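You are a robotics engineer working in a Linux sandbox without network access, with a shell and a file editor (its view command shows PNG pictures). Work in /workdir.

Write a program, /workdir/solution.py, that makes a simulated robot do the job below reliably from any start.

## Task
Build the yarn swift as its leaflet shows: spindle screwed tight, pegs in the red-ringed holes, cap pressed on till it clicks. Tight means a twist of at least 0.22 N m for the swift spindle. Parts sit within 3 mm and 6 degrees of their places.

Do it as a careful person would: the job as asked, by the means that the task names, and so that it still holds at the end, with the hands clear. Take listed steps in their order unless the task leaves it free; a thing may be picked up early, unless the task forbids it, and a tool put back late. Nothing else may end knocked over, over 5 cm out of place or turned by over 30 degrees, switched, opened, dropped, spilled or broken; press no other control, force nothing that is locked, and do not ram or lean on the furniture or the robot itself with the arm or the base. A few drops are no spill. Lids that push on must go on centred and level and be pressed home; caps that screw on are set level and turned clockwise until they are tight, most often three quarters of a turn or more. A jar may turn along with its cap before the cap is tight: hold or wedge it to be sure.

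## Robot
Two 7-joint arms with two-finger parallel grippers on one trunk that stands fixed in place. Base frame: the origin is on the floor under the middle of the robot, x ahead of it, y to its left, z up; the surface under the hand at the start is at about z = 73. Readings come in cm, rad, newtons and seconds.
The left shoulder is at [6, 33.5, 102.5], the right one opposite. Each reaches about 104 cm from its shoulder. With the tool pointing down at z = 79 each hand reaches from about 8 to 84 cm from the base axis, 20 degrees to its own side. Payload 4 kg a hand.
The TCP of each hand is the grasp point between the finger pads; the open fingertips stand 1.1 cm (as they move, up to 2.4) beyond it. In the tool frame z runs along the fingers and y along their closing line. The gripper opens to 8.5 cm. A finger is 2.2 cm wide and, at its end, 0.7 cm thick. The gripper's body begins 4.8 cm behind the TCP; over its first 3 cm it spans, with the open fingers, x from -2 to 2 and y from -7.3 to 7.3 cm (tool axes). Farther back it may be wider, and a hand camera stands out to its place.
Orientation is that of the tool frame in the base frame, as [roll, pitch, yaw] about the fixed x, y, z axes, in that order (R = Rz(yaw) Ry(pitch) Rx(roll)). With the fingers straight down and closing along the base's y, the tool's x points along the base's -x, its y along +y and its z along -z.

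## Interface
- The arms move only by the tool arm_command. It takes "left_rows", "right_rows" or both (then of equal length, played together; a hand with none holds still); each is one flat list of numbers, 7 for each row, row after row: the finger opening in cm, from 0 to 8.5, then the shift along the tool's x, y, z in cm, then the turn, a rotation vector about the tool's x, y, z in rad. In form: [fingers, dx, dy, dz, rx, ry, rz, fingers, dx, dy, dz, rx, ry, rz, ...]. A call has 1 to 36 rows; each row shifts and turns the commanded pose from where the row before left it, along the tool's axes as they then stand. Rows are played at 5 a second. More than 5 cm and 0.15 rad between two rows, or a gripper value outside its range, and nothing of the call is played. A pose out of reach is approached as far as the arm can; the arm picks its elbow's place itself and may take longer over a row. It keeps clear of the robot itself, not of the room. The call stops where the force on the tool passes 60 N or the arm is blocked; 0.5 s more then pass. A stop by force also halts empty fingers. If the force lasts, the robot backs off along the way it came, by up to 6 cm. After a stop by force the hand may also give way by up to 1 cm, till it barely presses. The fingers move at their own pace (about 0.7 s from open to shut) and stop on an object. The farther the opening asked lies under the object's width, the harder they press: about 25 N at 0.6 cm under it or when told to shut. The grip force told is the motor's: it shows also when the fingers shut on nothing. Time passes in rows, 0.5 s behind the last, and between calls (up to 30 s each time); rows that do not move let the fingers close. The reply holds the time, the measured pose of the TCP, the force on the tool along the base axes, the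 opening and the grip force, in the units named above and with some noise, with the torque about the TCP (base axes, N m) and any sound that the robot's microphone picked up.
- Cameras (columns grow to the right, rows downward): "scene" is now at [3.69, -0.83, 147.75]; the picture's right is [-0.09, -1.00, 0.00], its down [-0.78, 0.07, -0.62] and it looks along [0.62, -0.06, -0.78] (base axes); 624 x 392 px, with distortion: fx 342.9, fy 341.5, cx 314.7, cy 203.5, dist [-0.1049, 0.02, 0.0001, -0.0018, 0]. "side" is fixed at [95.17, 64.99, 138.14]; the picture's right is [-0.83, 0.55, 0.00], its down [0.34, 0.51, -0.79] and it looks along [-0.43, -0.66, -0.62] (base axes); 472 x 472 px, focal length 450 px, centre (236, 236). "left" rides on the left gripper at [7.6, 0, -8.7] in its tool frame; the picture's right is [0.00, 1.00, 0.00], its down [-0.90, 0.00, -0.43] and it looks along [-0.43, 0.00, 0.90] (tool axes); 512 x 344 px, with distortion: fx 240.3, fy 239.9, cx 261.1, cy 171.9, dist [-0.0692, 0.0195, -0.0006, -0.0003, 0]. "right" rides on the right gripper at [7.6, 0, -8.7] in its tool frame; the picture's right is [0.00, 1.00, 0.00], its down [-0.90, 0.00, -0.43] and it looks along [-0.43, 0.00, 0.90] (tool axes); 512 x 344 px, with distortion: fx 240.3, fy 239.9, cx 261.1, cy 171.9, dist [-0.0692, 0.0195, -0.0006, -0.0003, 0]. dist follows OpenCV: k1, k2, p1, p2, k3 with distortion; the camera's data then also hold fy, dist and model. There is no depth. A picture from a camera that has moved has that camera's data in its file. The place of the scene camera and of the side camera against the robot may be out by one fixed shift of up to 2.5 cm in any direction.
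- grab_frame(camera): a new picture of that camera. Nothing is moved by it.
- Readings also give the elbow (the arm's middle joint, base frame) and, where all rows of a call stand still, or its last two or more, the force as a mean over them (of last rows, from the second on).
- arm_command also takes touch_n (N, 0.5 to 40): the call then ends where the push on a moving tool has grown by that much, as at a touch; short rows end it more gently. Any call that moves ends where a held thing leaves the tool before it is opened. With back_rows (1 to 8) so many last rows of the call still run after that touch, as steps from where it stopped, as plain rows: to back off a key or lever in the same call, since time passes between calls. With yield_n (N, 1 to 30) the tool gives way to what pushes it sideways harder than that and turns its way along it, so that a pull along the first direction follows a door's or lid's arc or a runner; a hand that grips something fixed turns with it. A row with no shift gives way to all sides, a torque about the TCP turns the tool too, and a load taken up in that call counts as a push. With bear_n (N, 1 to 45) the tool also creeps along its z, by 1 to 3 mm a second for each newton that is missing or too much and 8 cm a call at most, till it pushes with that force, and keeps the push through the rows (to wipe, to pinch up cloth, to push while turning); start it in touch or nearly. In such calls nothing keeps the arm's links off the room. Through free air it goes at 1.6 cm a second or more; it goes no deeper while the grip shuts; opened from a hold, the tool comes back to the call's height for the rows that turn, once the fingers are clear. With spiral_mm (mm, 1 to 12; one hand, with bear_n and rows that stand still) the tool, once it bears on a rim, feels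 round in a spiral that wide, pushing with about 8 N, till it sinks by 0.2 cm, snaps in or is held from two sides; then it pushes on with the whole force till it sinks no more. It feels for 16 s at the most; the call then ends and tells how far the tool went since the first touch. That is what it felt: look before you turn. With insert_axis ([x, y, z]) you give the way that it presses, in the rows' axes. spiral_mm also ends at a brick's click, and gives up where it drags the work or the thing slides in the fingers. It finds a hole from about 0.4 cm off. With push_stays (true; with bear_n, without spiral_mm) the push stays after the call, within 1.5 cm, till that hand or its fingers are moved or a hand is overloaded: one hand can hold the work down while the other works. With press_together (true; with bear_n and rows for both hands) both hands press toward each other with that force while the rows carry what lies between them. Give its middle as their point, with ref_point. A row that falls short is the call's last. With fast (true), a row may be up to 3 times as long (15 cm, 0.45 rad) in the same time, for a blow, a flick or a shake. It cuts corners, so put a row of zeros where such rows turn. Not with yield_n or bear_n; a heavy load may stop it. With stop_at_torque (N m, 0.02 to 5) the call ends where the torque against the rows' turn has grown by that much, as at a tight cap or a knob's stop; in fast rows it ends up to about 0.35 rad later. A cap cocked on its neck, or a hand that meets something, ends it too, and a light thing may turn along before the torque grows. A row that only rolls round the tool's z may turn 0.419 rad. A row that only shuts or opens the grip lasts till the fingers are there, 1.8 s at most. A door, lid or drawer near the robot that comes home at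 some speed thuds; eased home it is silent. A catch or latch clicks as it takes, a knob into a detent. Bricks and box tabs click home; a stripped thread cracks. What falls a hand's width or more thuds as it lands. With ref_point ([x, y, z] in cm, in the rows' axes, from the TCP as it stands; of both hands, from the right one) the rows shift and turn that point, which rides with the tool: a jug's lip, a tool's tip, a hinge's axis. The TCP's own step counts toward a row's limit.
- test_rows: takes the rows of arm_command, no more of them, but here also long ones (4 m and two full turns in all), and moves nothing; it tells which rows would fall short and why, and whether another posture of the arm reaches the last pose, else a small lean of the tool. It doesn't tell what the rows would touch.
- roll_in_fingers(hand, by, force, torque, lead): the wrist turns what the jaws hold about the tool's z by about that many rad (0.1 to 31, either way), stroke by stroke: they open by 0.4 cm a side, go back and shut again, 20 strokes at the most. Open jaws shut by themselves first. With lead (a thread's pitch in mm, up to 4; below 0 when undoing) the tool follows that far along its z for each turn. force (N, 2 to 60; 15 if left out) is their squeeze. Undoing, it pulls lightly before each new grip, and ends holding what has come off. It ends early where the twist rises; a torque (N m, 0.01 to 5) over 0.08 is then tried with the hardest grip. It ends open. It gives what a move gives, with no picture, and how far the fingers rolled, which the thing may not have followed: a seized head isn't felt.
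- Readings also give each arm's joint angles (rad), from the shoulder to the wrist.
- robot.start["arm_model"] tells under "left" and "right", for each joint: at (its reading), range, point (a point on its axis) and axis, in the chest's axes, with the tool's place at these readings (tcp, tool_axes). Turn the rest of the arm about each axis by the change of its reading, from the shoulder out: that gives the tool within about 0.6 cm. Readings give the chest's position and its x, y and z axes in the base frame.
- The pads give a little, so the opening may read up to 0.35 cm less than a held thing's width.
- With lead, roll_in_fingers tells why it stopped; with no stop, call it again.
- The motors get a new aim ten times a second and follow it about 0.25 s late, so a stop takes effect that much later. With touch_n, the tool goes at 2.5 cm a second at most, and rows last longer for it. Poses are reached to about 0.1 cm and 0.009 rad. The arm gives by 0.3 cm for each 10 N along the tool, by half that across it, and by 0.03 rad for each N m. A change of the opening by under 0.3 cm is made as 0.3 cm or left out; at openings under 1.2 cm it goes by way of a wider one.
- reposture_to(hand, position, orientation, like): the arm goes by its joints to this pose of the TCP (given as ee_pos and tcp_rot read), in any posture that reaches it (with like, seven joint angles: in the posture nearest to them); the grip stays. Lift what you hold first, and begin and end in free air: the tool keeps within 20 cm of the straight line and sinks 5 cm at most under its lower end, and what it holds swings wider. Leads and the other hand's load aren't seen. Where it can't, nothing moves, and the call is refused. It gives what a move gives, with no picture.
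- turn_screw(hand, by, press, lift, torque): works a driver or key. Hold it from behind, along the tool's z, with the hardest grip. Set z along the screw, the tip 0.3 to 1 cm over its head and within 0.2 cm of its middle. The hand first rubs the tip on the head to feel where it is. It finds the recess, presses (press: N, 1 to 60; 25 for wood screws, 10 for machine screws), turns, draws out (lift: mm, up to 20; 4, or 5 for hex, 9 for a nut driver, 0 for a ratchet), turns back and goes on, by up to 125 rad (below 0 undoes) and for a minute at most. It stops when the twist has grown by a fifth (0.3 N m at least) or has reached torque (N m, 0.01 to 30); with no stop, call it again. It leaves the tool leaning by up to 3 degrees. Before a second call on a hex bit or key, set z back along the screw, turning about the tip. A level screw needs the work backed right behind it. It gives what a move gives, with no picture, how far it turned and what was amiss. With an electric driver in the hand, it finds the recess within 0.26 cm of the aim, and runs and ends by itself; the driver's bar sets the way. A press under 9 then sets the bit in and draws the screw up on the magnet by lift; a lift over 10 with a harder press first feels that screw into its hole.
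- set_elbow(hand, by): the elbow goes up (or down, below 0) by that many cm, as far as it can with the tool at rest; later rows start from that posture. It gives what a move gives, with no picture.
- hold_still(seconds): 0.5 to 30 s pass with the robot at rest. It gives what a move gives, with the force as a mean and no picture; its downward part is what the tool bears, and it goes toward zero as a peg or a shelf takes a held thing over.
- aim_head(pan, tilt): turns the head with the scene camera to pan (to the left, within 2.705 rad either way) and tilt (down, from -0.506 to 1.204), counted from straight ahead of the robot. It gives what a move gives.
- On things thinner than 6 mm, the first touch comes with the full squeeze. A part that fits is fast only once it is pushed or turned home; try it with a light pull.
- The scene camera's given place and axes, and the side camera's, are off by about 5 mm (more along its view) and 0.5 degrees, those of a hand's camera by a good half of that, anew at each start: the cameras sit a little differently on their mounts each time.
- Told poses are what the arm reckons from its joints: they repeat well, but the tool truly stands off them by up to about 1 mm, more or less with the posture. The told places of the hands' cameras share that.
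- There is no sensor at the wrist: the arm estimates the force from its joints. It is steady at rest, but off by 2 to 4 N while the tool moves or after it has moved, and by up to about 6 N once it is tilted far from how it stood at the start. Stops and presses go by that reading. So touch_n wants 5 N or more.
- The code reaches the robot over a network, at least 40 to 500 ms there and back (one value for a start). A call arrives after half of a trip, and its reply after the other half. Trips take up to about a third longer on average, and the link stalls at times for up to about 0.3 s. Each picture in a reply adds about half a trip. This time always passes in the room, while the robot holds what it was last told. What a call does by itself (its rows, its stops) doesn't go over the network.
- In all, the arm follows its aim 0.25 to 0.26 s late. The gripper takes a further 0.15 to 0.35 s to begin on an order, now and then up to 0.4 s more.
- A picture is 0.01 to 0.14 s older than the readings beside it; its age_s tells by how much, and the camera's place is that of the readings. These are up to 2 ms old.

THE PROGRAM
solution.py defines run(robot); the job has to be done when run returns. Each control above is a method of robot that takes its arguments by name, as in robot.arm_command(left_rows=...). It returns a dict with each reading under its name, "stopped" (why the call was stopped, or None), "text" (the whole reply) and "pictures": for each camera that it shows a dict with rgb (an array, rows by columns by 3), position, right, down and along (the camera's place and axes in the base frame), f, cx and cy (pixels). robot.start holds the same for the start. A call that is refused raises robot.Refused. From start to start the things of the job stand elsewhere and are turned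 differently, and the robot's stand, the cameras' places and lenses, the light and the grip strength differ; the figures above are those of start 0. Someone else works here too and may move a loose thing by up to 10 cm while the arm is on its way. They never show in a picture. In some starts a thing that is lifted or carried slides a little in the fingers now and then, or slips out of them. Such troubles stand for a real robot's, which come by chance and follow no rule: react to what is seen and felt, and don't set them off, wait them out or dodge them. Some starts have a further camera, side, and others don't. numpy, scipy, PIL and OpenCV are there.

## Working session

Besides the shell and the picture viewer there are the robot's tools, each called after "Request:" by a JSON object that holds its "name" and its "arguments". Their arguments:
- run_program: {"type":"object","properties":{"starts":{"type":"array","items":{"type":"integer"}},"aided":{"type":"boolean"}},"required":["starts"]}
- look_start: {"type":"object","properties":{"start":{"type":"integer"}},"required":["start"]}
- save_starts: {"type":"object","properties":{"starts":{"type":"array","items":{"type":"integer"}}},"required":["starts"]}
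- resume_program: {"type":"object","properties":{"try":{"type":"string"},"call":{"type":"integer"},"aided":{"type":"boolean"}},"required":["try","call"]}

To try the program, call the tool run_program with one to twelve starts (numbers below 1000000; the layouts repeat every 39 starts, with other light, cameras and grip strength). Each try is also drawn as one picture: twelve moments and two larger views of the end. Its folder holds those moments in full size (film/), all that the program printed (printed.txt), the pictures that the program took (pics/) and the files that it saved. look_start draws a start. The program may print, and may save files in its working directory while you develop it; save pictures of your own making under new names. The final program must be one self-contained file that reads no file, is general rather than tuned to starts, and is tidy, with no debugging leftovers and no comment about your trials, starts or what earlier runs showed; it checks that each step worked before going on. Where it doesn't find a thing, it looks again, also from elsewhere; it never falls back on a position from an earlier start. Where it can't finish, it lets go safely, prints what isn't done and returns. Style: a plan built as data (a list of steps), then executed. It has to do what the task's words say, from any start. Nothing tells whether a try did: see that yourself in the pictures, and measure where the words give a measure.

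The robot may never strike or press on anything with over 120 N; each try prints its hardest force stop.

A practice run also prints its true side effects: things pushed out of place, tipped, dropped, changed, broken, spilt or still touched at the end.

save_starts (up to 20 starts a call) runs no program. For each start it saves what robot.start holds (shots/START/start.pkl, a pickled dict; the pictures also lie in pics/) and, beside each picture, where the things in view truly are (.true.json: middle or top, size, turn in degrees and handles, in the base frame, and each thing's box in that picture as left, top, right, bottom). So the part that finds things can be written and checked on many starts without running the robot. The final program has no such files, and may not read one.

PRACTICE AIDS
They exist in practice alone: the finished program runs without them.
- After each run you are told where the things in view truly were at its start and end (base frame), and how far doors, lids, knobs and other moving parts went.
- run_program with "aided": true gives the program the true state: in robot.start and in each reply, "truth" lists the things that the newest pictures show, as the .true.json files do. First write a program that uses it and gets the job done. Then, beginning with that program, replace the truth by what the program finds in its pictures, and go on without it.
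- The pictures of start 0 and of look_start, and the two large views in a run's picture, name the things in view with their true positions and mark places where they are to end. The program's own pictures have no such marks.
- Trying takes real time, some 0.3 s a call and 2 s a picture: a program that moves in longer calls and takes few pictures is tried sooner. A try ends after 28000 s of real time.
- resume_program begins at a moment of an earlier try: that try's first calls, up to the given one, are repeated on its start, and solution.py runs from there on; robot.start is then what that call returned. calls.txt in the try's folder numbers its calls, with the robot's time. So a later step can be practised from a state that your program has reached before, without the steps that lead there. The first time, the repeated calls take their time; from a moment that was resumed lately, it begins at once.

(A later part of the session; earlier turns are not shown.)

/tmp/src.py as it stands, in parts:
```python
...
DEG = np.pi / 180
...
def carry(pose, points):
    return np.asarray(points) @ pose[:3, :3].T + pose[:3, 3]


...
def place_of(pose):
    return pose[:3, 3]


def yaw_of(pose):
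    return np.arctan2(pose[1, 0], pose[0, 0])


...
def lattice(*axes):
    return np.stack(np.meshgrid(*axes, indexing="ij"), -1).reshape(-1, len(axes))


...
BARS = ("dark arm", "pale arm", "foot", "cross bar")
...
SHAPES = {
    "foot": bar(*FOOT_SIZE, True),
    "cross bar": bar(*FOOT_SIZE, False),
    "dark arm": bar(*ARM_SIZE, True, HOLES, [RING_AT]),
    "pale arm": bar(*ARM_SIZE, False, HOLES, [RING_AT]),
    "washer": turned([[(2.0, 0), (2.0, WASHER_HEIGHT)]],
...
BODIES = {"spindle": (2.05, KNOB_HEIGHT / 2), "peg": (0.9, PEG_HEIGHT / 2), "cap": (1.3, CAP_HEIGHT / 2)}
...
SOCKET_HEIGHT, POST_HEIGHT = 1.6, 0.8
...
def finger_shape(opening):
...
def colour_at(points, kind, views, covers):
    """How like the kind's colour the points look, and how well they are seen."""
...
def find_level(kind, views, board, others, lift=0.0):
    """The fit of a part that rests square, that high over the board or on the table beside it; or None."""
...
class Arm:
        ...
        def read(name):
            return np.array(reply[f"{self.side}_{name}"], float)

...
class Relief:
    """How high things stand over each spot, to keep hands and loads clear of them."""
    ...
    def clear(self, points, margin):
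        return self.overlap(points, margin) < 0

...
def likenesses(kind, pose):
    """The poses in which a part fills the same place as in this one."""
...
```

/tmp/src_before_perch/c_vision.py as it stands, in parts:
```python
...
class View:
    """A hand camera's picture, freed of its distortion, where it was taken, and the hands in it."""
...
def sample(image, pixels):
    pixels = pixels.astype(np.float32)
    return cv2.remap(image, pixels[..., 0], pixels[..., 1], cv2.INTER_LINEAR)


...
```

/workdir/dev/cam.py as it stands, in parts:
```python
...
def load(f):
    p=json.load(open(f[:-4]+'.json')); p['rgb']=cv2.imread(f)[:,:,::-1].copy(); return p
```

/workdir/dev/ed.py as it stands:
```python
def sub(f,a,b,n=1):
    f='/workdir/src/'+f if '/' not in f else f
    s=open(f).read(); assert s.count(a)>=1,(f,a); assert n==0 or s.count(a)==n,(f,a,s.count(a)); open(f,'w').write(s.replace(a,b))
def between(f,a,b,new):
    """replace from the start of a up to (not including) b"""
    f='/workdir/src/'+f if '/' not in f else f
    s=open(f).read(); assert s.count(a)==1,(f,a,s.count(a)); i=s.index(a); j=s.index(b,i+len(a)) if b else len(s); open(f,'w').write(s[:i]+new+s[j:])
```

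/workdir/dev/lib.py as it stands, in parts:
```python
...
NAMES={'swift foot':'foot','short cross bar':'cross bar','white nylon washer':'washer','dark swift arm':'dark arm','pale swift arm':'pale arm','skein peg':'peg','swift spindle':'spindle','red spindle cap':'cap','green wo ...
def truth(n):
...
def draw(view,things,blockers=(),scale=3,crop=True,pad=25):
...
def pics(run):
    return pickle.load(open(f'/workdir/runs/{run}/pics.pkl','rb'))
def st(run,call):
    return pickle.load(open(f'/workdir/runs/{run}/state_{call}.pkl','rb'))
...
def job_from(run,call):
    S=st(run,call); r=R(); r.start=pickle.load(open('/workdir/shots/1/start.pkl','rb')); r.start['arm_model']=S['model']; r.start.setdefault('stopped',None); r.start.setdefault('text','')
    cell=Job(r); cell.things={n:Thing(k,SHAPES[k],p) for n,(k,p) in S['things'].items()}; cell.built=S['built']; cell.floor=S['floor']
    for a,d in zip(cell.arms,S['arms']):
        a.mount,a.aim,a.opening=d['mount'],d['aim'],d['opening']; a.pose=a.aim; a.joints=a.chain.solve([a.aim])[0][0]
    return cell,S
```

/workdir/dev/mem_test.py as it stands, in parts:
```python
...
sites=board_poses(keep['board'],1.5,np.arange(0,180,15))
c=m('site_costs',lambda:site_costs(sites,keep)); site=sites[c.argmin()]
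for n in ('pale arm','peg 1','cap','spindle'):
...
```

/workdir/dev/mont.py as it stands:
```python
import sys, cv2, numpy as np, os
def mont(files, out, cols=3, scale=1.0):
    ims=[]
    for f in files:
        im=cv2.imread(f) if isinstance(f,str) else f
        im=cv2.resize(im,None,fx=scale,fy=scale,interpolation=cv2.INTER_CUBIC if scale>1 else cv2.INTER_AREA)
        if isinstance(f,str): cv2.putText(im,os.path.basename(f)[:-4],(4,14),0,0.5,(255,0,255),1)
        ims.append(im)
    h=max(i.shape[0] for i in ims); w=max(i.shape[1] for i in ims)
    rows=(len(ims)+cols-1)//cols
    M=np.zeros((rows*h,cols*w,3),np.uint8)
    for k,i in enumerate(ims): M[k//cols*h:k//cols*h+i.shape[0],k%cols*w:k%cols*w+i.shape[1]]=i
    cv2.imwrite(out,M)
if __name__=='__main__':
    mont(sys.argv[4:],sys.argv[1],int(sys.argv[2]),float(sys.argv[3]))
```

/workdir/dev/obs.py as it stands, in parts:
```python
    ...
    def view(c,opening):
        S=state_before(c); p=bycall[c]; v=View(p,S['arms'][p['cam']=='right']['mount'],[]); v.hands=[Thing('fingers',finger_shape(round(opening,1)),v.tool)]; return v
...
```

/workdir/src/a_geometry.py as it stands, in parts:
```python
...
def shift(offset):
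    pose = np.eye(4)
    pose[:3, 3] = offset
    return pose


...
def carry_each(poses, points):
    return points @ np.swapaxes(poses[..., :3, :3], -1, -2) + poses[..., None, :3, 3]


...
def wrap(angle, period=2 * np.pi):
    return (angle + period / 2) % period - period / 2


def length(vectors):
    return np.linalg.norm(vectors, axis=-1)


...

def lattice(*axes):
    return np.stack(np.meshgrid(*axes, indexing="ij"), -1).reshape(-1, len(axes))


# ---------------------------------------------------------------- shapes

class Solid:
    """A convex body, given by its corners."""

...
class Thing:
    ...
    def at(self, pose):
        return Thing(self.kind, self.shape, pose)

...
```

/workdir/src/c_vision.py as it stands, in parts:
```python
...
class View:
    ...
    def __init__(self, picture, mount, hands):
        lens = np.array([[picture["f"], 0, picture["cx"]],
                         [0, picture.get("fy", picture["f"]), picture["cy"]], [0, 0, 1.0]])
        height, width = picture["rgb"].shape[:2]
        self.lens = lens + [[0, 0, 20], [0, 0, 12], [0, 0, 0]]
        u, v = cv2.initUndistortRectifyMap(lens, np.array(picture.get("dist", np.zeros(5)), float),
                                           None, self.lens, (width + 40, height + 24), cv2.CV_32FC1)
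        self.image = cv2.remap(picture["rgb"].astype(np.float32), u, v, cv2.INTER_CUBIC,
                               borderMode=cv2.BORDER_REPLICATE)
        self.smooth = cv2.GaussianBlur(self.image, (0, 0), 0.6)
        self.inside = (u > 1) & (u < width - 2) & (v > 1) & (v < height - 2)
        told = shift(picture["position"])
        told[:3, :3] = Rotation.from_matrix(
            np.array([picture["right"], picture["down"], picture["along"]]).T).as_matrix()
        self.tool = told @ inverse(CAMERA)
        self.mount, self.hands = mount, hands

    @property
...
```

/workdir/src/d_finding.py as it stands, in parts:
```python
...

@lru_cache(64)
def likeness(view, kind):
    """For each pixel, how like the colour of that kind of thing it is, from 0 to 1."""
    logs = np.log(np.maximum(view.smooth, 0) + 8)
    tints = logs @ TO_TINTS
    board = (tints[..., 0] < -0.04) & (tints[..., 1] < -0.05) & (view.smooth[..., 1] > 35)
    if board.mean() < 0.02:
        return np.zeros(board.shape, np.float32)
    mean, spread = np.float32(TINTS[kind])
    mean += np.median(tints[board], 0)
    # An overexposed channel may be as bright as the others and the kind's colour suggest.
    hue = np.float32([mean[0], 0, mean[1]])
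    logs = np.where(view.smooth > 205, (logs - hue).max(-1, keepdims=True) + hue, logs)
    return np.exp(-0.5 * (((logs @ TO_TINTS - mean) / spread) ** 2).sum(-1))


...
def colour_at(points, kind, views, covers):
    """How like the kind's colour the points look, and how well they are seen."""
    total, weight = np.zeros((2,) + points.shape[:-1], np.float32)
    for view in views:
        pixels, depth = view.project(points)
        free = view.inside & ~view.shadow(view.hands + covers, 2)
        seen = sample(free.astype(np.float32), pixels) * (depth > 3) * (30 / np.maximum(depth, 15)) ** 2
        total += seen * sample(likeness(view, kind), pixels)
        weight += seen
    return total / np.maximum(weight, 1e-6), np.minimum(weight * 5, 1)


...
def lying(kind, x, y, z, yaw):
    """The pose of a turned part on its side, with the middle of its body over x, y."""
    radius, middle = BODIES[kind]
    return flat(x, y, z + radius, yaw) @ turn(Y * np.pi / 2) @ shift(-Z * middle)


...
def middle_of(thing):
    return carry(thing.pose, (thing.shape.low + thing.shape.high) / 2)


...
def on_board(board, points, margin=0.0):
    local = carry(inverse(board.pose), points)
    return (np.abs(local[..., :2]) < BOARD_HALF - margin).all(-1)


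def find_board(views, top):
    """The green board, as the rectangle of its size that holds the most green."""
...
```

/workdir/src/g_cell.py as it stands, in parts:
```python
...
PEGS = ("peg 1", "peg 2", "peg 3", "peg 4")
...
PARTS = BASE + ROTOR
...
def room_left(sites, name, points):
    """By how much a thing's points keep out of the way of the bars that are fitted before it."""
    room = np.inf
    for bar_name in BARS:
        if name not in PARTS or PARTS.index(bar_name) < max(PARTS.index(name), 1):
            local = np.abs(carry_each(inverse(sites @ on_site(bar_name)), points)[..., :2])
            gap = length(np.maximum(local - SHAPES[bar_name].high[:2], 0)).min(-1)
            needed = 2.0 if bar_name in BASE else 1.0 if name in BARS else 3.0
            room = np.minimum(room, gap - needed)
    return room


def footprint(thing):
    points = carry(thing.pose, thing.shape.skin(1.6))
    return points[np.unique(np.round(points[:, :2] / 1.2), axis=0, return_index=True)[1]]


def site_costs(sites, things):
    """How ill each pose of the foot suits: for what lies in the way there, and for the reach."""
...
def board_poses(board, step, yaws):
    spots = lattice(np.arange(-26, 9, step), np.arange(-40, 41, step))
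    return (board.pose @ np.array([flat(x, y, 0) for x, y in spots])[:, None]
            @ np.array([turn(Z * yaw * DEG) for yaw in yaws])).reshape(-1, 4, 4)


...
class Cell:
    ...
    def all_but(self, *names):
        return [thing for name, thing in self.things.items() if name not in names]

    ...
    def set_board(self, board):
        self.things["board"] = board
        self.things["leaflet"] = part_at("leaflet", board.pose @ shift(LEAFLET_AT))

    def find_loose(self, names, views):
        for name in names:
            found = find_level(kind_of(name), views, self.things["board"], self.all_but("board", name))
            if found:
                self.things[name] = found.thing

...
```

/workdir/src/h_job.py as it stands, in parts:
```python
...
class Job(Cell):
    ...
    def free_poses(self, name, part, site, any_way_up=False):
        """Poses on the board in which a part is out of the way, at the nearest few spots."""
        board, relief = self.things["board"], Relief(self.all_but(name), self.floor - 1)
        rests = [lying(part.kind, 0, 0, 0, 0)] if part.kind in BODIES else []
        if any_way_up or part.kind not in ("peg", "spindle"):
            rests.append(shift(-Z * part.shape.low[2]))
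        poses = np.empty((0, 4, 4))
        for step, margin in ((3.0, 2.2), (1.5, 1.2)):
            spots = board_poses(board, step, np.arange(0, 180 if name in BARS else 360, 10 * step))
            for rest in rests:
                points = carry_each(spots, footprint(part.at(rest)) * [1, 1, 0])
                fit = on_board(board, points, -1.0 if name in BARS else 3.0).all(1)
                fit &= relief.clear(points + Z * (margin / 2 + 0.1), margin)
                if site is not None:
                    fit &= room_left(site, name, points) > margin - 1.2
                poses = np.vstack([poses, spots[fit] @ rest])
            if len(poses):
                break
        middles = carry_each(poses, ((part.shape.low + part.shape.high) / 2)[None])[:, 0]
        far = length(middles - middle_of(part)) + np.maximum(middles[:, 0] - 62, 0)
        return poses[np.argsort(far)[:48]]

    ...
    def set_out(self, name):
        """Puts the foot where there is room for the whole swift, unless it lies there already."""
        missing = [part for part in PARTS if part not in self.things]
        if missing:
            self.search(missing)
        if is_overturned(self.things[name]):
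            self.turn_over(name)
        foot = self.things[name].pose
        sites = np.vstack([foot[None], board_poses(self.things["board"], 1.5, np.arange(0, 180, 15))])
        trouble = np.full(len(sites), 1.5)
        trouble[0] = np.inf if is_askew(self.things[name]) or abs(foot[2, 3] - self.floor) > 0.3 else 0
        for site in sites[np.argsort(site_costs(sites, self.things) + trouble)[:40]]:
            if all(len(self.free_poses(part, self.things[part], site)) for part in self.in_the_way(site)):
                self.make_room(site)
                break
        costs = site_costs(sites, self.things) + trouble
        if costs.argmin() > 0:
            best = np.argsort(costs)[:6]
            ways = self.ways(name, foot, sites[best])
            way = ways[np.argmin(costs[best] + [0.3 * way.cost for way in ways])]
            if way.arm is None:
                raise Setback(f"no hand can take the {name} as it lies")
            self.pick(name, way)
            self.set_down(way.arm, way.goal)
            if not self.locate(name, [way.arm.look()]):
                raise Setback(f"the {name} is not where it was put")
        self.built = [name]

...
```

```bash
cd /workdir; cat > /tmp/t.py <<'EOF'
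exec(open('/workdir/dev/lib.py').read())
for n in (61,50):
    for t in truth(n): print(n,t.kind,place_of(t.pose).round(2), round(yaw_of(t.pose)/DEG))
for f in sorted(glob.glob('/workdir/shots/22/pics/*.true.json'))[:1]:
    for t in json.load(open(f))['things']:
        if 'cap' in t['name']: print(t)
EOF
python3 /tmp/t.py; python3 dev/mont.py /tmp/m.png 3 1.2 runs/027_start61/pics/285_right.png runs/027_start61/pics/290_right.png runs/027_start61/pics/292_left.png; ls runs/027_start61/pics | head -20
```

```text
61 foot [69.5  4.  73.9] 64
61 cross bar [69.6 34.1 73.9] -64
61 washer [59.2 42.9 74.7] -91
61 dark arm [49.1 30.  73.9] -91
61 pale arm [ 52.6 -15.   73.9] 101
61 peg [ 63.5 -17.2  75.5] -91
61 peg [ 63.4 -26.2  75.5] -91
61 peg [ 71.5 -17.3  75.5] -91
61 peg [ 71.4 -26.3  75.5] -91
61 spindle [81.  33.6 76. ] 0
61 cap [ 77.6 -33.3  73.9] 161
61 board [72.8  7.7 73.9] -1
61 leaflet [91.9  7.4 73.9] -1
50 foot [ 75.1 -17.2  73.9] -65
50 cross bar [71.7 14.8 73.9] 17
50 washer [64.5 23.3 74.7] -90
50 dark arm [54.5 10.3 73.9] -90
50 pale arm [ 54.6 -33.7  73.9] -90
50 peg [ 69.6 -36.7  75.5] -90
50 peg [ 69.6 -45.7  75.5] -90
50 peg [ 77.6 -36.7  75.5] -90
50 peg [ 77.6 -45.7  75.5] -90
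50 spindle [75.7 30.4 76. ] 0
50 cap [ 75.7 -41.7  73.9] -125
50 board [ 78.56 -11.69  73.9 ] 0
{'name': 'red spindle cap', 'centre': [77.6, -33.3, 75.2], 'size': [2.6, 2.6, 2.6], 'yaw': 161.0, 'tilt': 0, 'foot_top_z': [73.9, 76.5], 'box': [29, 231, 48, 247]}
000_left.json
000_left.png
000_right.json
000_right.png
000_scene.json
000_scene.png
000_side.json
000_side.png
003_left.json
003_left.png
004_right.json
004_right.png
007_left.json
007_left.png
008_right.json
008_right.png
010_left.json
010_left.png
012_right.json
012_right.png
```

View /tmp/m.png

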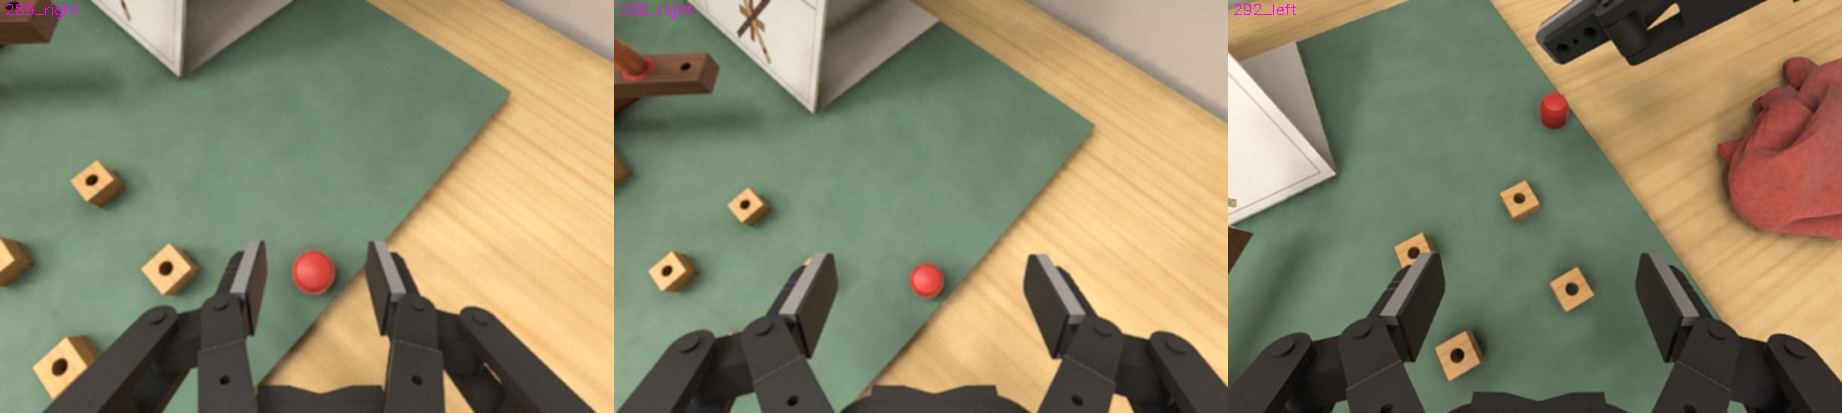

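```bash
cd /workdir; cat > /tmp/e.py <<'EOF'
exec(open('/workdir/dev/ed.py').read())
sub('a_geometry', '''def lattice(*axes):
    return np.stack(np.meshgrid(*axes, indexing="ij"), -1).reshape(-1, len(axes))
''', '''def lattice(*axes):
    return np.stack(np.meshgrid(*axes, indexing="ij"), -1).reshape(-1, len(axes))


def in_batches(function, rows, *arguments, size=500):
    """A function's value for each row of a long array, worked out piecewise to spare memory."""
    return np.concatenate([function(rows[n:n + size], *arguments) for n in range(0, len(rows), size)])
''')
EOF
cat dev/ed.py; python3 - <<'EOF'
import json,glob
for f in sorted(glob.glob('/workdir/shots/11/pics/*.true.json'))[:2]:
    for t in json.load(open(f))['things']:
        if 'spindle' in t['name'] or 'peg' in t['name']: print(t)
EOF
cat runs/027_start61/pics/004_right.json; ls runs/027_start61/state*
```

```text
def sub(f,a,b,n=1):
    f='/workdir/src/'+f if '/' not in f else f
    s=open(f).read(); assert s.count(a)>=1,(f,a); assert n==0 or s.count(a)==n,(f,a,s.count(a)); open(f,'w').write(s.replace(a,b))
def between(f,a,b,new):
    """replace from the start of a up to (not including) b"""
    f='/workdir/src/'+f if '/' not in f else f
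    s=open(f).read(); assert s.count(a)==1,(f,a,s.count(a)); i=s.index(a); j=s.index(b,i+len(a)) if b else len(s); open(f,'w').write(s[:i]+new+s[j:])
{'name': 'skein peg', 'centre': [69.6, -36.7, 78.9], 'size': [1.8, 1.8, 9.6], 'yaw': -90.0, 'tilt': 0, 'foot_top_z': [74.1, 83.7], 'box': [72, 261, 90, 277]}
{'name': 'skein peg', 'centre': [69.6, -45.7, 78.9], 'size': [1.8, 1.8, 9.6], 'yaw': -90.0, 'tilt': 0, 'foot_top_z': [74.1, 83.7], 'box': [26, 260, 51, 279]}
{'name': 'skein peg', 'centre': [77.6, -36.7, 78.9], 'size': [1.8, 1.8, 9.6], 'yaw': -90.0, 'tilt': 0, 'foot_top_z': [74.1, 83.7]}
{'name': 'skein peg', 'centre': [77.6, -45.7, 78.9], 'size': [1.8, 1.8, 9.6], 'yaw': -90.0, 'tilt': 0, 'foot_top_z': [74.1, 83.7]}
{'name': 'swift spindle', 'centre': [75.7, 30.4, 76.0], 'size': [4.2, 4.2, 8.6], 'yaw': 80.0, 'tilt': 90, 'foot_top_z': [73.9, 78.1]}
{'name': 'red spindle cap', 'centre': [75.7, -41.7, 75.2], 'size': [2.6, 2.6, 2.6], 'yaw': -125.0, 'tilt': 0, 'foot_top_z': [73.9, 76.5]}
{'name': 'skein peg', 'centre': [69.6, -36.7, 78.9], 'size': [1.8, 1.8, 9.6], 'yaw': -90.0, 'tilt': 0, 'foot_top_z': [74.1, 83.7]}
{'name': 'skein peg', 'centre': [69.6, -45.7, 78.9], 'size': [1.8, 1.8, 9.6], 'yaw': -90.0, 'tilt': 0, 'foot_top_z': [74.1, 83.7], 'box': [292, 206, 312, 249]}
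{'name': 'skein peg', 'centre': [77.6, -36.7, 78.9], 'size': [1.8, 1.8, 9.6], 'yaw': -90.0, 'tilt': 0, 'foot_top_z': [74.1, 83.7], 'box': [338, 244, 360, 288]}
{'name': 'skein peg', 'centre': [77.6, -45.7, 78.9], 'size': [1.8, 1.8, 9.6], 'yaw': -90.0, 'tilt': 0, 'foot_top_z': [74.1, 83.7], 'box': [289, 244, 306, 289]}
{'name': 'swift spindle', 'centre': [75.7, 30.4, 76.0], 'size': [4.2, 4.2, 8.6], 'yaw': 80.0, 'tilt': 90, 'foot_top_z': [73.9, 78.1]}
{'name': 'red spindle cap', 'centre': [75.7, -41.7, 75.2], 'size': [2.6, 2.6, 2.6], 'yaw': -125.0, 'tilt': 0, 'foot_top_z': [73.9, 76.5], 'box': [309, 227, 325, 246]}
{"position": [37.37, -22.95, 113.74], "right": [0.3383, 0.941, 0.0016], "down": [0.7453, -0.269, 0.6101], "along": [0.5745, -0.2052, -0.7923], "f": 240.3, "cx": 261.1, "cy": 171.9, "fy": 239.9, "dist": [-0.0692, 0.0195, -0.0006, -0.0003, 0], "model": "radial", "age_s": 0.038}runs/027_start61/state_109.pkl
runs/027_start61/state_13.pkl
runs/027_start61/state_131.pkl
runs/027_start61/state_155.pkl
runs/027_start61/state_176.pkl
runs/027_start61/state_206.pkl
runs/027_start61/state_229.pkl
runs/027_start61/state_24.pkl
runs/027_start61/state_249.pkl
runs/027_start61/state_48.pkl
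runs/027_start61/state_70.pkl
runs/027_start61/state_88.pkl
```

```bash
cd /workdir; cat > /tmp/e.py <<'EOF'
exec(open('/workdir/dev/ed.py').read())
sub('a_geometry.py', '''def lattice(*axes):
    return np.stack(np.meshgrid(*axes, indexing="ij"), -1).reshape(-1, len(axes))
''', '''def lattice(*axes):
    return np.stack(np.meshgrid(*axes, indexing="ij"), -1).reshape(-1, len(axes))


def in_batches(function, rows, *arguments, size=500):
    """A function's value for each row of a long array, worked out piecewise to spare memory."""
    return np.concatenate([function(rows[n:n + size], *arguments) for n in range(0, len(rows), size)])
''')
sub('h_job.py','np.argsort(site_costs(sites, self.things) + trouble)','np.argsort(in_batches(site_costs, sites, self.things) + trouble)')
sub('h_job.py','costs = site_costs(sites, self.things) + trouble','costs = in_batches(site_costs, sites, self.things) + trouble')
between('h_job.py','        board, relief = self.things["board"], Relief(self.all_but(name), self.floor - 1)','        middles = carry_each(poses','''        def is_free(spots, outline, margin):
            points = carry_each(spots, outline * [1, 1, 0])
            free = on_board(board, points, -1.0 if name in BARS else 3.0).all(1)
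            free &= relief.clear(points + Z * (margin / 2 + 0.1), margin)
            return free & (room_left(site, name, points) > margin - 1.2)

        board, relief = self.things["board"], Relief(self.all_but(name), self.floor - 1)
        rests = [lying(part.kind, 0, 0, 0, 0)] if part.kind in BODIES else []
        if any_way_up or part.kind not in ("peg", "spindle"):
            rests.append(shift(-Z * part.shape.low[2]))
        for step, margin in ((3.0, 2.2), (1.5, 1.2)):
            spots = board_poses(board, step, np.arange(0, 180 if name in BARS else 360, 10 * step))
            poses = np.vstack([spots[in_batches(is_free, spots, footprint(part.at(rest)), margin)] @ rest
                               for rest in rests])
            if len(poses):
                break
''')
sub('g_cell.py','''    room = np.inf
    for bar_name in BARS:
''','''    room = np.inf
    for bar_name in BARS if sites is not None else ():
''')
sub('c_vision.py','''        self.mount, self.hands = mount, hands
''','''        self.mount, self.hands, self.likenesses = mount, hands, {}
''')
sub('d_finding.py','''@lru_cache(64)
def likeness''','''def likeness''')
sub('d_finding.py','''        total += seen * sample(likeness(view, kind), pixels)
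''','''        if kind not in view.likenesses:
            view.likenesses[kind] = likeness(view, kind)
        total += seen * sample(view.likenesses[kind], pixels)
''')
EOF
python3 /tmp/e.py; sed -i 's/lambda:site_costs(sites,keep)/lambda:in_batches(site_costs,sites,keep)/' dev/mem_test.py; OMP_NUM_THREADS=1 python3 dev/mem_test.py | tail -14
cat > dev/survey2.py <<'EOF'
"""checks the survey's finds against the truth, with the way that they lie"""
exec(open('/workdir/dev/lib.py').read())
from multiprocessing import Pool
cv2.setNumThreads(1)
def survey_pics(run,call):
    if os.path.exists(f'/workdir/runs/{run}/pics.pkl'): return [p for p in pics(run) if p['call']<=call]
    out=[]
    for f in sorted(glob.glob(f'/workdir/runs/{run}/pics/*.json')):
        if '000_' in f: continue
        p=json.load(open(f)); p['rgb']=cv2.imread(f[:-4]+'png')[:,:,::-1].copy(); p['cam']=f.split('_')[-1][:-5]; out.append(p)
    return out[:8]
def survey_views(run):
    call=min(int(f.split('_')[-1][:-4]) for f in glob.glob(f'/workdir/runs/{run}/state_*.pkl'))
    cell,S=job_from(run,call); views=[]
    for p in survey_pics(run,call):
        v=View(p,S['arms'][p['cam']=='right']['mount'],[]); v.hands=[Thing('fingers',finger_shape(8.5),v.tool)]; views.append(v)
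    return cell,views
def raw_truth(n):
    T={}
    for f in sorted(glob.glob(f'/workdir/shots/{n%39}/pics/*.true.json')):
        for t in json.load(open(f))['things']:
            if t['name'] in NAMES: T[(t['name'],tuple(t['centre']))]=dict(t,kind=NAMES[t['name']])
    return list(T.values())
def verdict(th,T):
    c=[t for t in T if t['kind']==th.kind]
    if not c: return '?'
    t=min(c,key=lambda t:length(middle_of(th)-t['centre'])); d=length(middle_of(th)-t['centre'])
    tilt=np.arccos(np.clip(th.pose[2,2],-1,1))/DEG
    bad=d>0.7 or abs(tilt-t['tilt'])>10
    if th.kind=='spindle' and t['tilt']>45:
        a=wrap(np.arctan2(th.pose[1,2],th.pose[0,2])-t['yaw']*DEG,np.pi)/DEG; bad|=abs(a)>15
        return f'{d:.1f}/{a:.0f}'+'!!'*int(bad)
    return f'{d:.1f}'+(f'/tilt{tilt:.0f}!!' if bad else '')
runs={}
for d in sorted(glob.glob('/workdir/runs/01[3-9]_*')+glob.glob('/workdir/runs/0[2-9]*_*')):
    if glob.glob(d+'/state_*.pkl'):
        calls=sorted(int(f.split('_')[-1][:-4]) for f in glob.glob(d+'/state_*.pkl'))
        if st(os.path.basename(d),calls[0])['number']==1: runs[int(d.split('start')[1])]=os.path.basename(d)
def one(n):
    cell,views=survey_views(runs[n]); T=raw_truth(n)
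    t=time.time(); cell.things={}; cell.set_board(find_board(views,cell.floor))
    cell.find_loose(BARS+PEGS+('washer','spindle','cap'),views); s=f'{n:3d} {time.time()-t:4.1f}s'
    for name in PARTS:
        v=verdict(cell.things[name],T) if name in cell.things else 'MISSING!!'
        if '!' in v or '?' in v or name in('spindle','cap'): s+=f'  {name}:{v}'
    return s
if __name__=='__main__':
    sel=[int(a) for a in sys.argv[1:]] or sorted(runs)
    with Pool(2) as pool: print('\n'.join(pool.map(one,sel,1)))
EOF
OMP_NUM_THREADS=1 timeout 560 python3 dev/survey2.py
```

```text
anyhow pale                    peak +  56.4  kept +   0.0  rss 202 max 251  21.3s
rough                          peak +   6.9  kept +   0.0  rss 208 max 251  1.9s
site_costs                     peak +  16.3  kept +   0.2  rss 223 max 251  3.4s
free pale arm                  peak +  13.9  kept +   0.0  rss 224 max 251  0.1s
ways pale arm                  peak +  38.0  kept +   0.2  rss 209 max 251  4.3s
free peg 1                     peak +  12.7  kept +   0.0  rss 216 max 251  0.1s
ways peg 1                     peak +  53.3  kept +   0.3  rss 226 max 260  4.7s
free cap                       peak +  12.4  kept +   0.0  rss 226 max 260  0.1s
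ways cap                       peak +  51.3  kept +   0.3  rss 209 max 260  2.0s
free spindle                   peak +  12.6  kept +   0.0  rss 216 max 260  0.1s
ways spindle                   peak +  20.5  kept +   0.2  rss 222 max 260  1.6s
viewpoints                     peak +  72.3  kept +   0.1  rss 209 max 279  0.5s
route                          peak +  12.6  kept +   0.0  rss 217 max 279  0.1s
610 647
  0  9.7s  spindle:0.2/-20!!  cap:0.1
  1 11.1s  spindle:0.3/-3  cap:0.2
  2 11.1s  spindle:0.1/22!!  cap:0.2
  3 12.6s  spindle:0.2/89!!  cap:0.2
  4  9.3s  spindle:0.1/18!!  cap:0.1
  5 11.1s  spindle:0.2/0  cap:0.2
  6 11.8s  spindle:0.2/27!!  cap:0.1
  7 11.7s  spindle:0.2/-11  cap:0.1
  8  9.5s  spindle:0.2/17!!  cap:0.1
  9 11.6s  spindle:0.1/19!!  cap:0.2
 10 11.0s  spindle:0.2/-15  cap:0.2
 11 10.9s  spindle:1.6/6!!  cap:0.1
 12 11.8s  spindle:0.1/8  cap:0.2
 13 11.5s  spindle:0.2/73!!  cap:0.2
 14 10.6s  spindle:0.1/9  cap:0.1
 15 13.0s  spindle:0.1/-88!!  cap:0.2
 16 10.8s  spindle:0.2/88!!  cap:0.2
 17 12.7s  spindle:0.2/90!!  cap:0.2
 18  9.9s  spindle:0.2/-0  cap:0.2
 19  9.1s  spindle:0.2/-16!!  cap:0.3
 20 11.1s  spindle:0.1/-21!!  cap:0.2
 21  9.4s  spindle:0.2/18!!  cap:0.2
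 22  9.8s  spindle:0.1/-9  cap:0.2
 23  9.8s  spindle:0.1/-89!!  cap:0.2
 24 10.6s  spindle:0.1/22!!  cap:0.1
 25  9.3s  spindle:0.2/6  cap:0.1
 26  9.5s  spindle:0.2/7  cap:0.2
 29 10.3s  spindle:0.1/-2  cap:0.1
 30  9.6s  spindle:0.2/-21!!  cap:0.1
 40 11.2s  spindle:0.2/-3  cap:0.2
 41 11.3s  spindle:0.1/22!!  cap:0.1
 42 12.8s  spindle:0.1/90!!  cap:0.1
 43  9.1s  spindle:0.1/18!!  cap:0.1
 44  9.8s  spindle:0.2/1  cap:0.2
 45 10.4s  spindle:0.2/27!!  cap:0.1
 46 10.2s  spindle:0.1/-13  cap:0.2
 47  9.0s  spindle:0.1/17!!  cap:0.2
 48 10.2s  spindle:0.2/19!!  cap:0.2
 49  9.6s  spindle:0.2/-17!!  cap:0.2
 50 10.3s  spindle:1.0/-80!!  peg 4:5.0/tilt90!!  cap:0.2
 51 11.5s  spindle:0.1/8  cap:0.2
 52 10.2s  spindle:0.2/73!!  cap:0.2
 53  9.8s  spindle:0.2/9  cap:0.2
 54 19.4s  spindle:0.1/-88!!  cap:0.1
 55  9.8s  spindle:0.2/86!!  cap:0.2
 56 11.3s  spindle:0.1/90!!  cap:0.2
 57  8.9s  spindle:0.1/-0  cap:0.1
 58 10.1s  spindle:0.1/-15!!  cap:0.2
 59 10.8s  spindle:0.2/-21!!  cap:0.2
 60 10.3s  spindle:0.2/18!!  cap:0.2
 61 10.3s  spindle:0.2/-9  cap:0.2
 66 31.1s  spindle:0.5/-7  dark arm:MISSING!!  cap:0.2
 67 10.3s  spindle:0.2/18!!  cap:0.2
 70 10.0s  spindle:0.1/-6  cap:0.3
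 71 10.7s  spindle:0.1/-89!!  cap:0.1
 72 11.3s  spindle:0.2/-21!!  cap:0.2
 73  9.4s  spindle:0.3/-0  cap:0.1
 74  9.2s  spindle:0.1/-20!!  cap:0.2
 75  9.1s  spindle:0.1/11  cap:0.1
 76  9.2s  spindle:0.2/-1  cap:0.2
```

```bash
cd /workdir; cat > /tmp/t.py <<'EOF'
__name__='x'
exec(open('/workdir/dev/survey2.py').read())
_f=fitted
def fitted(thing,views,others,reaches):
    r=_f(thing,views,others,reaches)
    if V: print('   ',reaches,middle_of(thing).round(1),'->',middle_of(r.thing).round(1),r.thing.pose[:3,2].round(2),f'share {r.share:.2f} amount {r.amount:.0f} merit {r.merit:.1f}')
    return r
V=False
cell,views=survey_views('027_start50'); B=cell.things['board']
V=True
print('peg 4'); print(find_level('peg',views,B,cell.all_but('board','peg 4'))[1:])
peg=Thing("peg", SHAPES["peg"], B.pose @ shift([-9,-34, SOCKET_HEIGHT]))
shaft = carry(peg.pose, np.outer(np.arange(1, 7.5, 0.5), Z))[None]
like, seen = colour_at(shaft, "peg", views, [t for t in cell.all_but('board','peg 4') if t.kind != "peg"]); print(like,seen,B.pose[:3,3])
print('spindle'); r=find_level('spindle',views,B,cell.all_but('board','spindle')); print(r[1:])
ims=[draw(v,[peg,cell.things['peg 1'],cell.things['cap']]) for v in views[1::2]]+[draw(v,[r.thing]) for v in views[0::2]]
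mont([i for i in ims if i.size],'/tmp/m.png',4,0.7)
EOF
OMP_NUM_THREADS=1 python3 /tmp/t.py
```

```text
peg 4
    (12, 4, 3, 2) [ 70.7 -49.7  74.7] -> [ 70.8 -50.1  74.7] [-0.26  0.97 -0.  ] share 0.37 amount 104 merit 14.1
    (12, 4, 3, 2) [ 70.3 -48.3  74.7] -> [ 70.3 -48.3  74.7] [ 0.29 -0.96  0.  ] share 0.38 amount 110 merit 15.8
(np.float64(0.3789877461174849), np.float64(109.74537658197069), np.float64(15.762916290420941))
[[0.622 0.469 0.192 0.064 0.049 0.036 0.021 0.026 0.026 0.02  0.12  0.502 0.69 ]] [[1. 1. 1. 1. 1. 1. 1. 1. 1. 1. 1. 1. 1.]] [ 77.897 -11.656  73.79 ]
spindle
    (5,) [76.8 31.  74.9] -> [76.7 30.9 74.9] [ 1.    0.03 -0.  ] share 0.39 amount 176 merit 26.1
    (5,) [76.8 31.3 74.9] -> [76.6 31.  74.9] [0.96 0.27 0.  ] share 0.30 amount 131 merit 11.8
    (5,) [76.6 31.5 74.9] -> [76.5 31.3 74.9] [ 0.79  0.61 -0.  ] share 0.24 amount 105 merit 6.2
    (5,) [76.4 31.7 74.9] -> [76.2 31.5 74.9] [ 0.5   0.86 -0.  ] share 0.28 amount 123 merit 9.6
    (5,) [76.1 31.8 74.9] -> [76.  31.2 74.9] [0.12 0.99 0.  ] share 0.51 amount 213 merit 54.8
    (5,) [75.9 31.8 74.9] -> [75.9 31.4 74.9] [-0.11  0.99 -0.  ] share 0.31 amount 135 merit 13.0
    (5,) [75.6 31.7 74.9] -> [75.7 31.5 74.9] [-0.54  0.84  0.  ] share 0.27 amount 116 merit 8.2
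    (5,) [75.4 31.5 74.9] -> [75.4 31.5 74.9] [-0.8  0.6 -0. ] share 0.28 amount 123 merit 9.9
    (5,) [75.2 31.3 74.9] -> [75.2 31.2 74.9] [-0.95  0.3   0.  ] share 0.27 amount 124 merit 9.2
    (5,) [75.2 31.  74.9] -> [75.1 30.9 74.9] [-1.    0.02  0.  ] share 0.36 amount 155 merit 19.6
    (5,) [75.2 30.7 74.9] -> [75.1 30.6 74.9] [-0.97 -0.23 -0.  ] share 0.31 amount 127 merit 12.0
    (5,) [75.4 30.5 74.9] -> [75.2 30.3 74.9] [-0.8 -0.6  0. ] share 0.25 amount 102 merit 6.6
    (5,) [75.6 30.3 74.9] -> [75.4 30.  74.9] [-0.51 -0.86  0.  ] share 0.27 amount 112 merit 8.4
    (5,) [75.9 30.2 74.9] -> [75.8 29.6 74.9] [-0.11 -0.99 -0.  ] share 0.49 amount 212 merit 50.2
    (5,) [76.1 30.2 74.9] -> [76.2 29.8 74.9] [ 0.14 -0.99  0.  ] share 0.30 amount 129 merit 11.4
    (5,) [76.4 30.3 74.9] -> [76.5 30.1 74.9] [ 0.53 -0.85 -0.  ] share 0.25 amount 111 merit 7.1
    (5,) [76.6 30.5 74.9] -> [76.7 30.5 74.9] [ 0.8 -0.6  0. ] share 0.27 amount 122 merit 8.6
    (5,) [76.8 30.7 74.9] -> [76.8 30.7 74.9] [ 0.95 -0.31 -0.  ] share 0.26 amount 121 merit 8.1
    (5,) [76.  31.  77.4] -> [75.9 30.9 77.4] [0. 0. 1.] share 0.18 amount 72 merit 2.4
    (12, 4, 3, 2) [76.  31.2 74.9] -> [76.  31.2 74.9] [0.06 1.   0.  ] share 0.63 amount 262 merit 104.6
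    (12, 4, 3, 2) [75.8 29.6 74.9] -> [75.9 29.6 74.9] [-0.06 -1.   -0.  ] share 0.55 amount 226 merit 69.2
    (12, 4, 3, 2) [76.7 30.9 74.9] -> [76.7 30.5 74.9] [ 1.   0.1 -0. ] share 0.45 amount 203 merit 40.5
    (12, 4, 3, 2) [75.1 30.9 74.9] -> [75.1 30.6 74.9] [-1.    0.09  0.  ] share 0.41 amount 183 merit 30.4
    (5,) [76.8 31.  75.8] -> [76.6 30.7 75.8] [ 1.   -0.01  0.  ] share 0.27 amount 121 merit 8.9
    (5,) [76.8 31.3 75.8] -> [76.7 31.  75.8] [ 0.96  0.29 -0.  ] share 0.18 amount 79 merit 2.6
    (5,) [76.6 31.5 75.8] -> [76.8 31.5 75.8] [0.79 0.61 0.  ] share 0.26 amount 111 merit 7.5
    (5,) [76.4 31.7 75.8] -> [76.5 31.7 75.8] [0.53 0.85 0.  ] share 0.18 amount 77 merit 2.4
    (5,) [76.1 31.8 75.8] -> [75.9 31.7 75.8] [ 0.09  1.   -0.  ] share 0.22 amount 95 merit 4.7
    (5,) [75.9 31.8 75.8] -> [75.7 31.7 75.8] [-0.17  0.98  0.  ] share 0.19 amount 83 merit 3.1
    (5,) [75.6 31.7 75.8] -> [75.7 31.7 75.8] [-0.53  0.85  0.  ] share 0.20 amount 88 merit 3.6
    (5,) [75.4 31.5 75.8] -> [75.5 31.5 75.8] [-0.76  0.65  0.  ] share 0.23 amount 98 merit 5.1
    (5,) [75.2 31.3 75.8] -> [75.1 31.1 75.8] [-0.94  0.34  0.  ] share 0.21 amount 94 merit 4.1
    (5,) [75.2 31.  75.8] -> [75.  30.7 75.8] [-1.    0.01  0.  ] share 0.26 amount 115 merit 7.9
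    (5,) [75.2 30.7 75.8] -> [75.2 30.5 75.8] [-0.96 -0.26  0.  ] share 0.18 amount 76 merit 2.5
    (5,) [75.4 30.5 75.8] -> [75.6 30.5 75.8] [-0.78 -0.62  0.  ] share 0.27 amount 108 merit 8.0
    (5,) [75.6 30.3 75.8] -> [75.6 30.4 75.8] [-0.52 -0.86  0.  ] share 0.21 amount 88 merit 3.9
    (5,) [75.9 30.2 75.8] -> [75.8 30.3 75.8] [-0.1  -0.99  0.  ] share 0.25 amount 107 merit 6.5
    (5,) [76.1 30.2 75.8] -> [76.  30.1 75.8] [ 0.16 -0.99 -0.  ] share 0.21 amount 90 merit 3.9
    (5,) [76.4 30.3 75.8] -> [76.6 30.2 75.8] [ 0.53 -0.85 -0.  ] share 0.20 amount 85 merit 3.3
    (5,) [76.6 30.5 75.8] -> [76.7 30.5 75.8] [ 0.78 -0.63  0.  ] share 0.22 amount 101 merit 4.8
    (5,) [76.8 30.7 75.8] -> [76.5 30.7 75.8] [ 0.96 -0.29 -0.  ] share 0.22 amount 101 merit 4.7
    (5,) [76.  31.  78.3] -> [76.1 31.1 78.3] [ 0. -0.  1.] share 0.16 amount 63 merit 1.6
    (12, 4, 3, 2) [76.6 30.7 75.8] -> [76.4 29.7 75.8] [1.   0.01 0.  ] share 0.41 amount 189 merit 32.5
    (12, 4, 3, 2) [75.6 30.5 75.8] -> [74.8 29.6 75.8] [-0.99 -0.11  0.  ] share 0.42 amount 179 merit 30.9
    (12, 4, 3, 2) [75.  30.7 75.8] -> [74.7 29.8 75.8] [-0.99  0.12  0.  ] share 0.39 amount 171 merit 26.0
    (12, 4, 3, 2) [76.8 31.5 75.8] -> [76.5 30.  75.8] [0.92 0.4  0.  ] share 0.27 amount 120 merit 8.9
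(np.float64(0.414642521855968), np.float64(188.97332933585741), np.float64(32.48988611080232))
```

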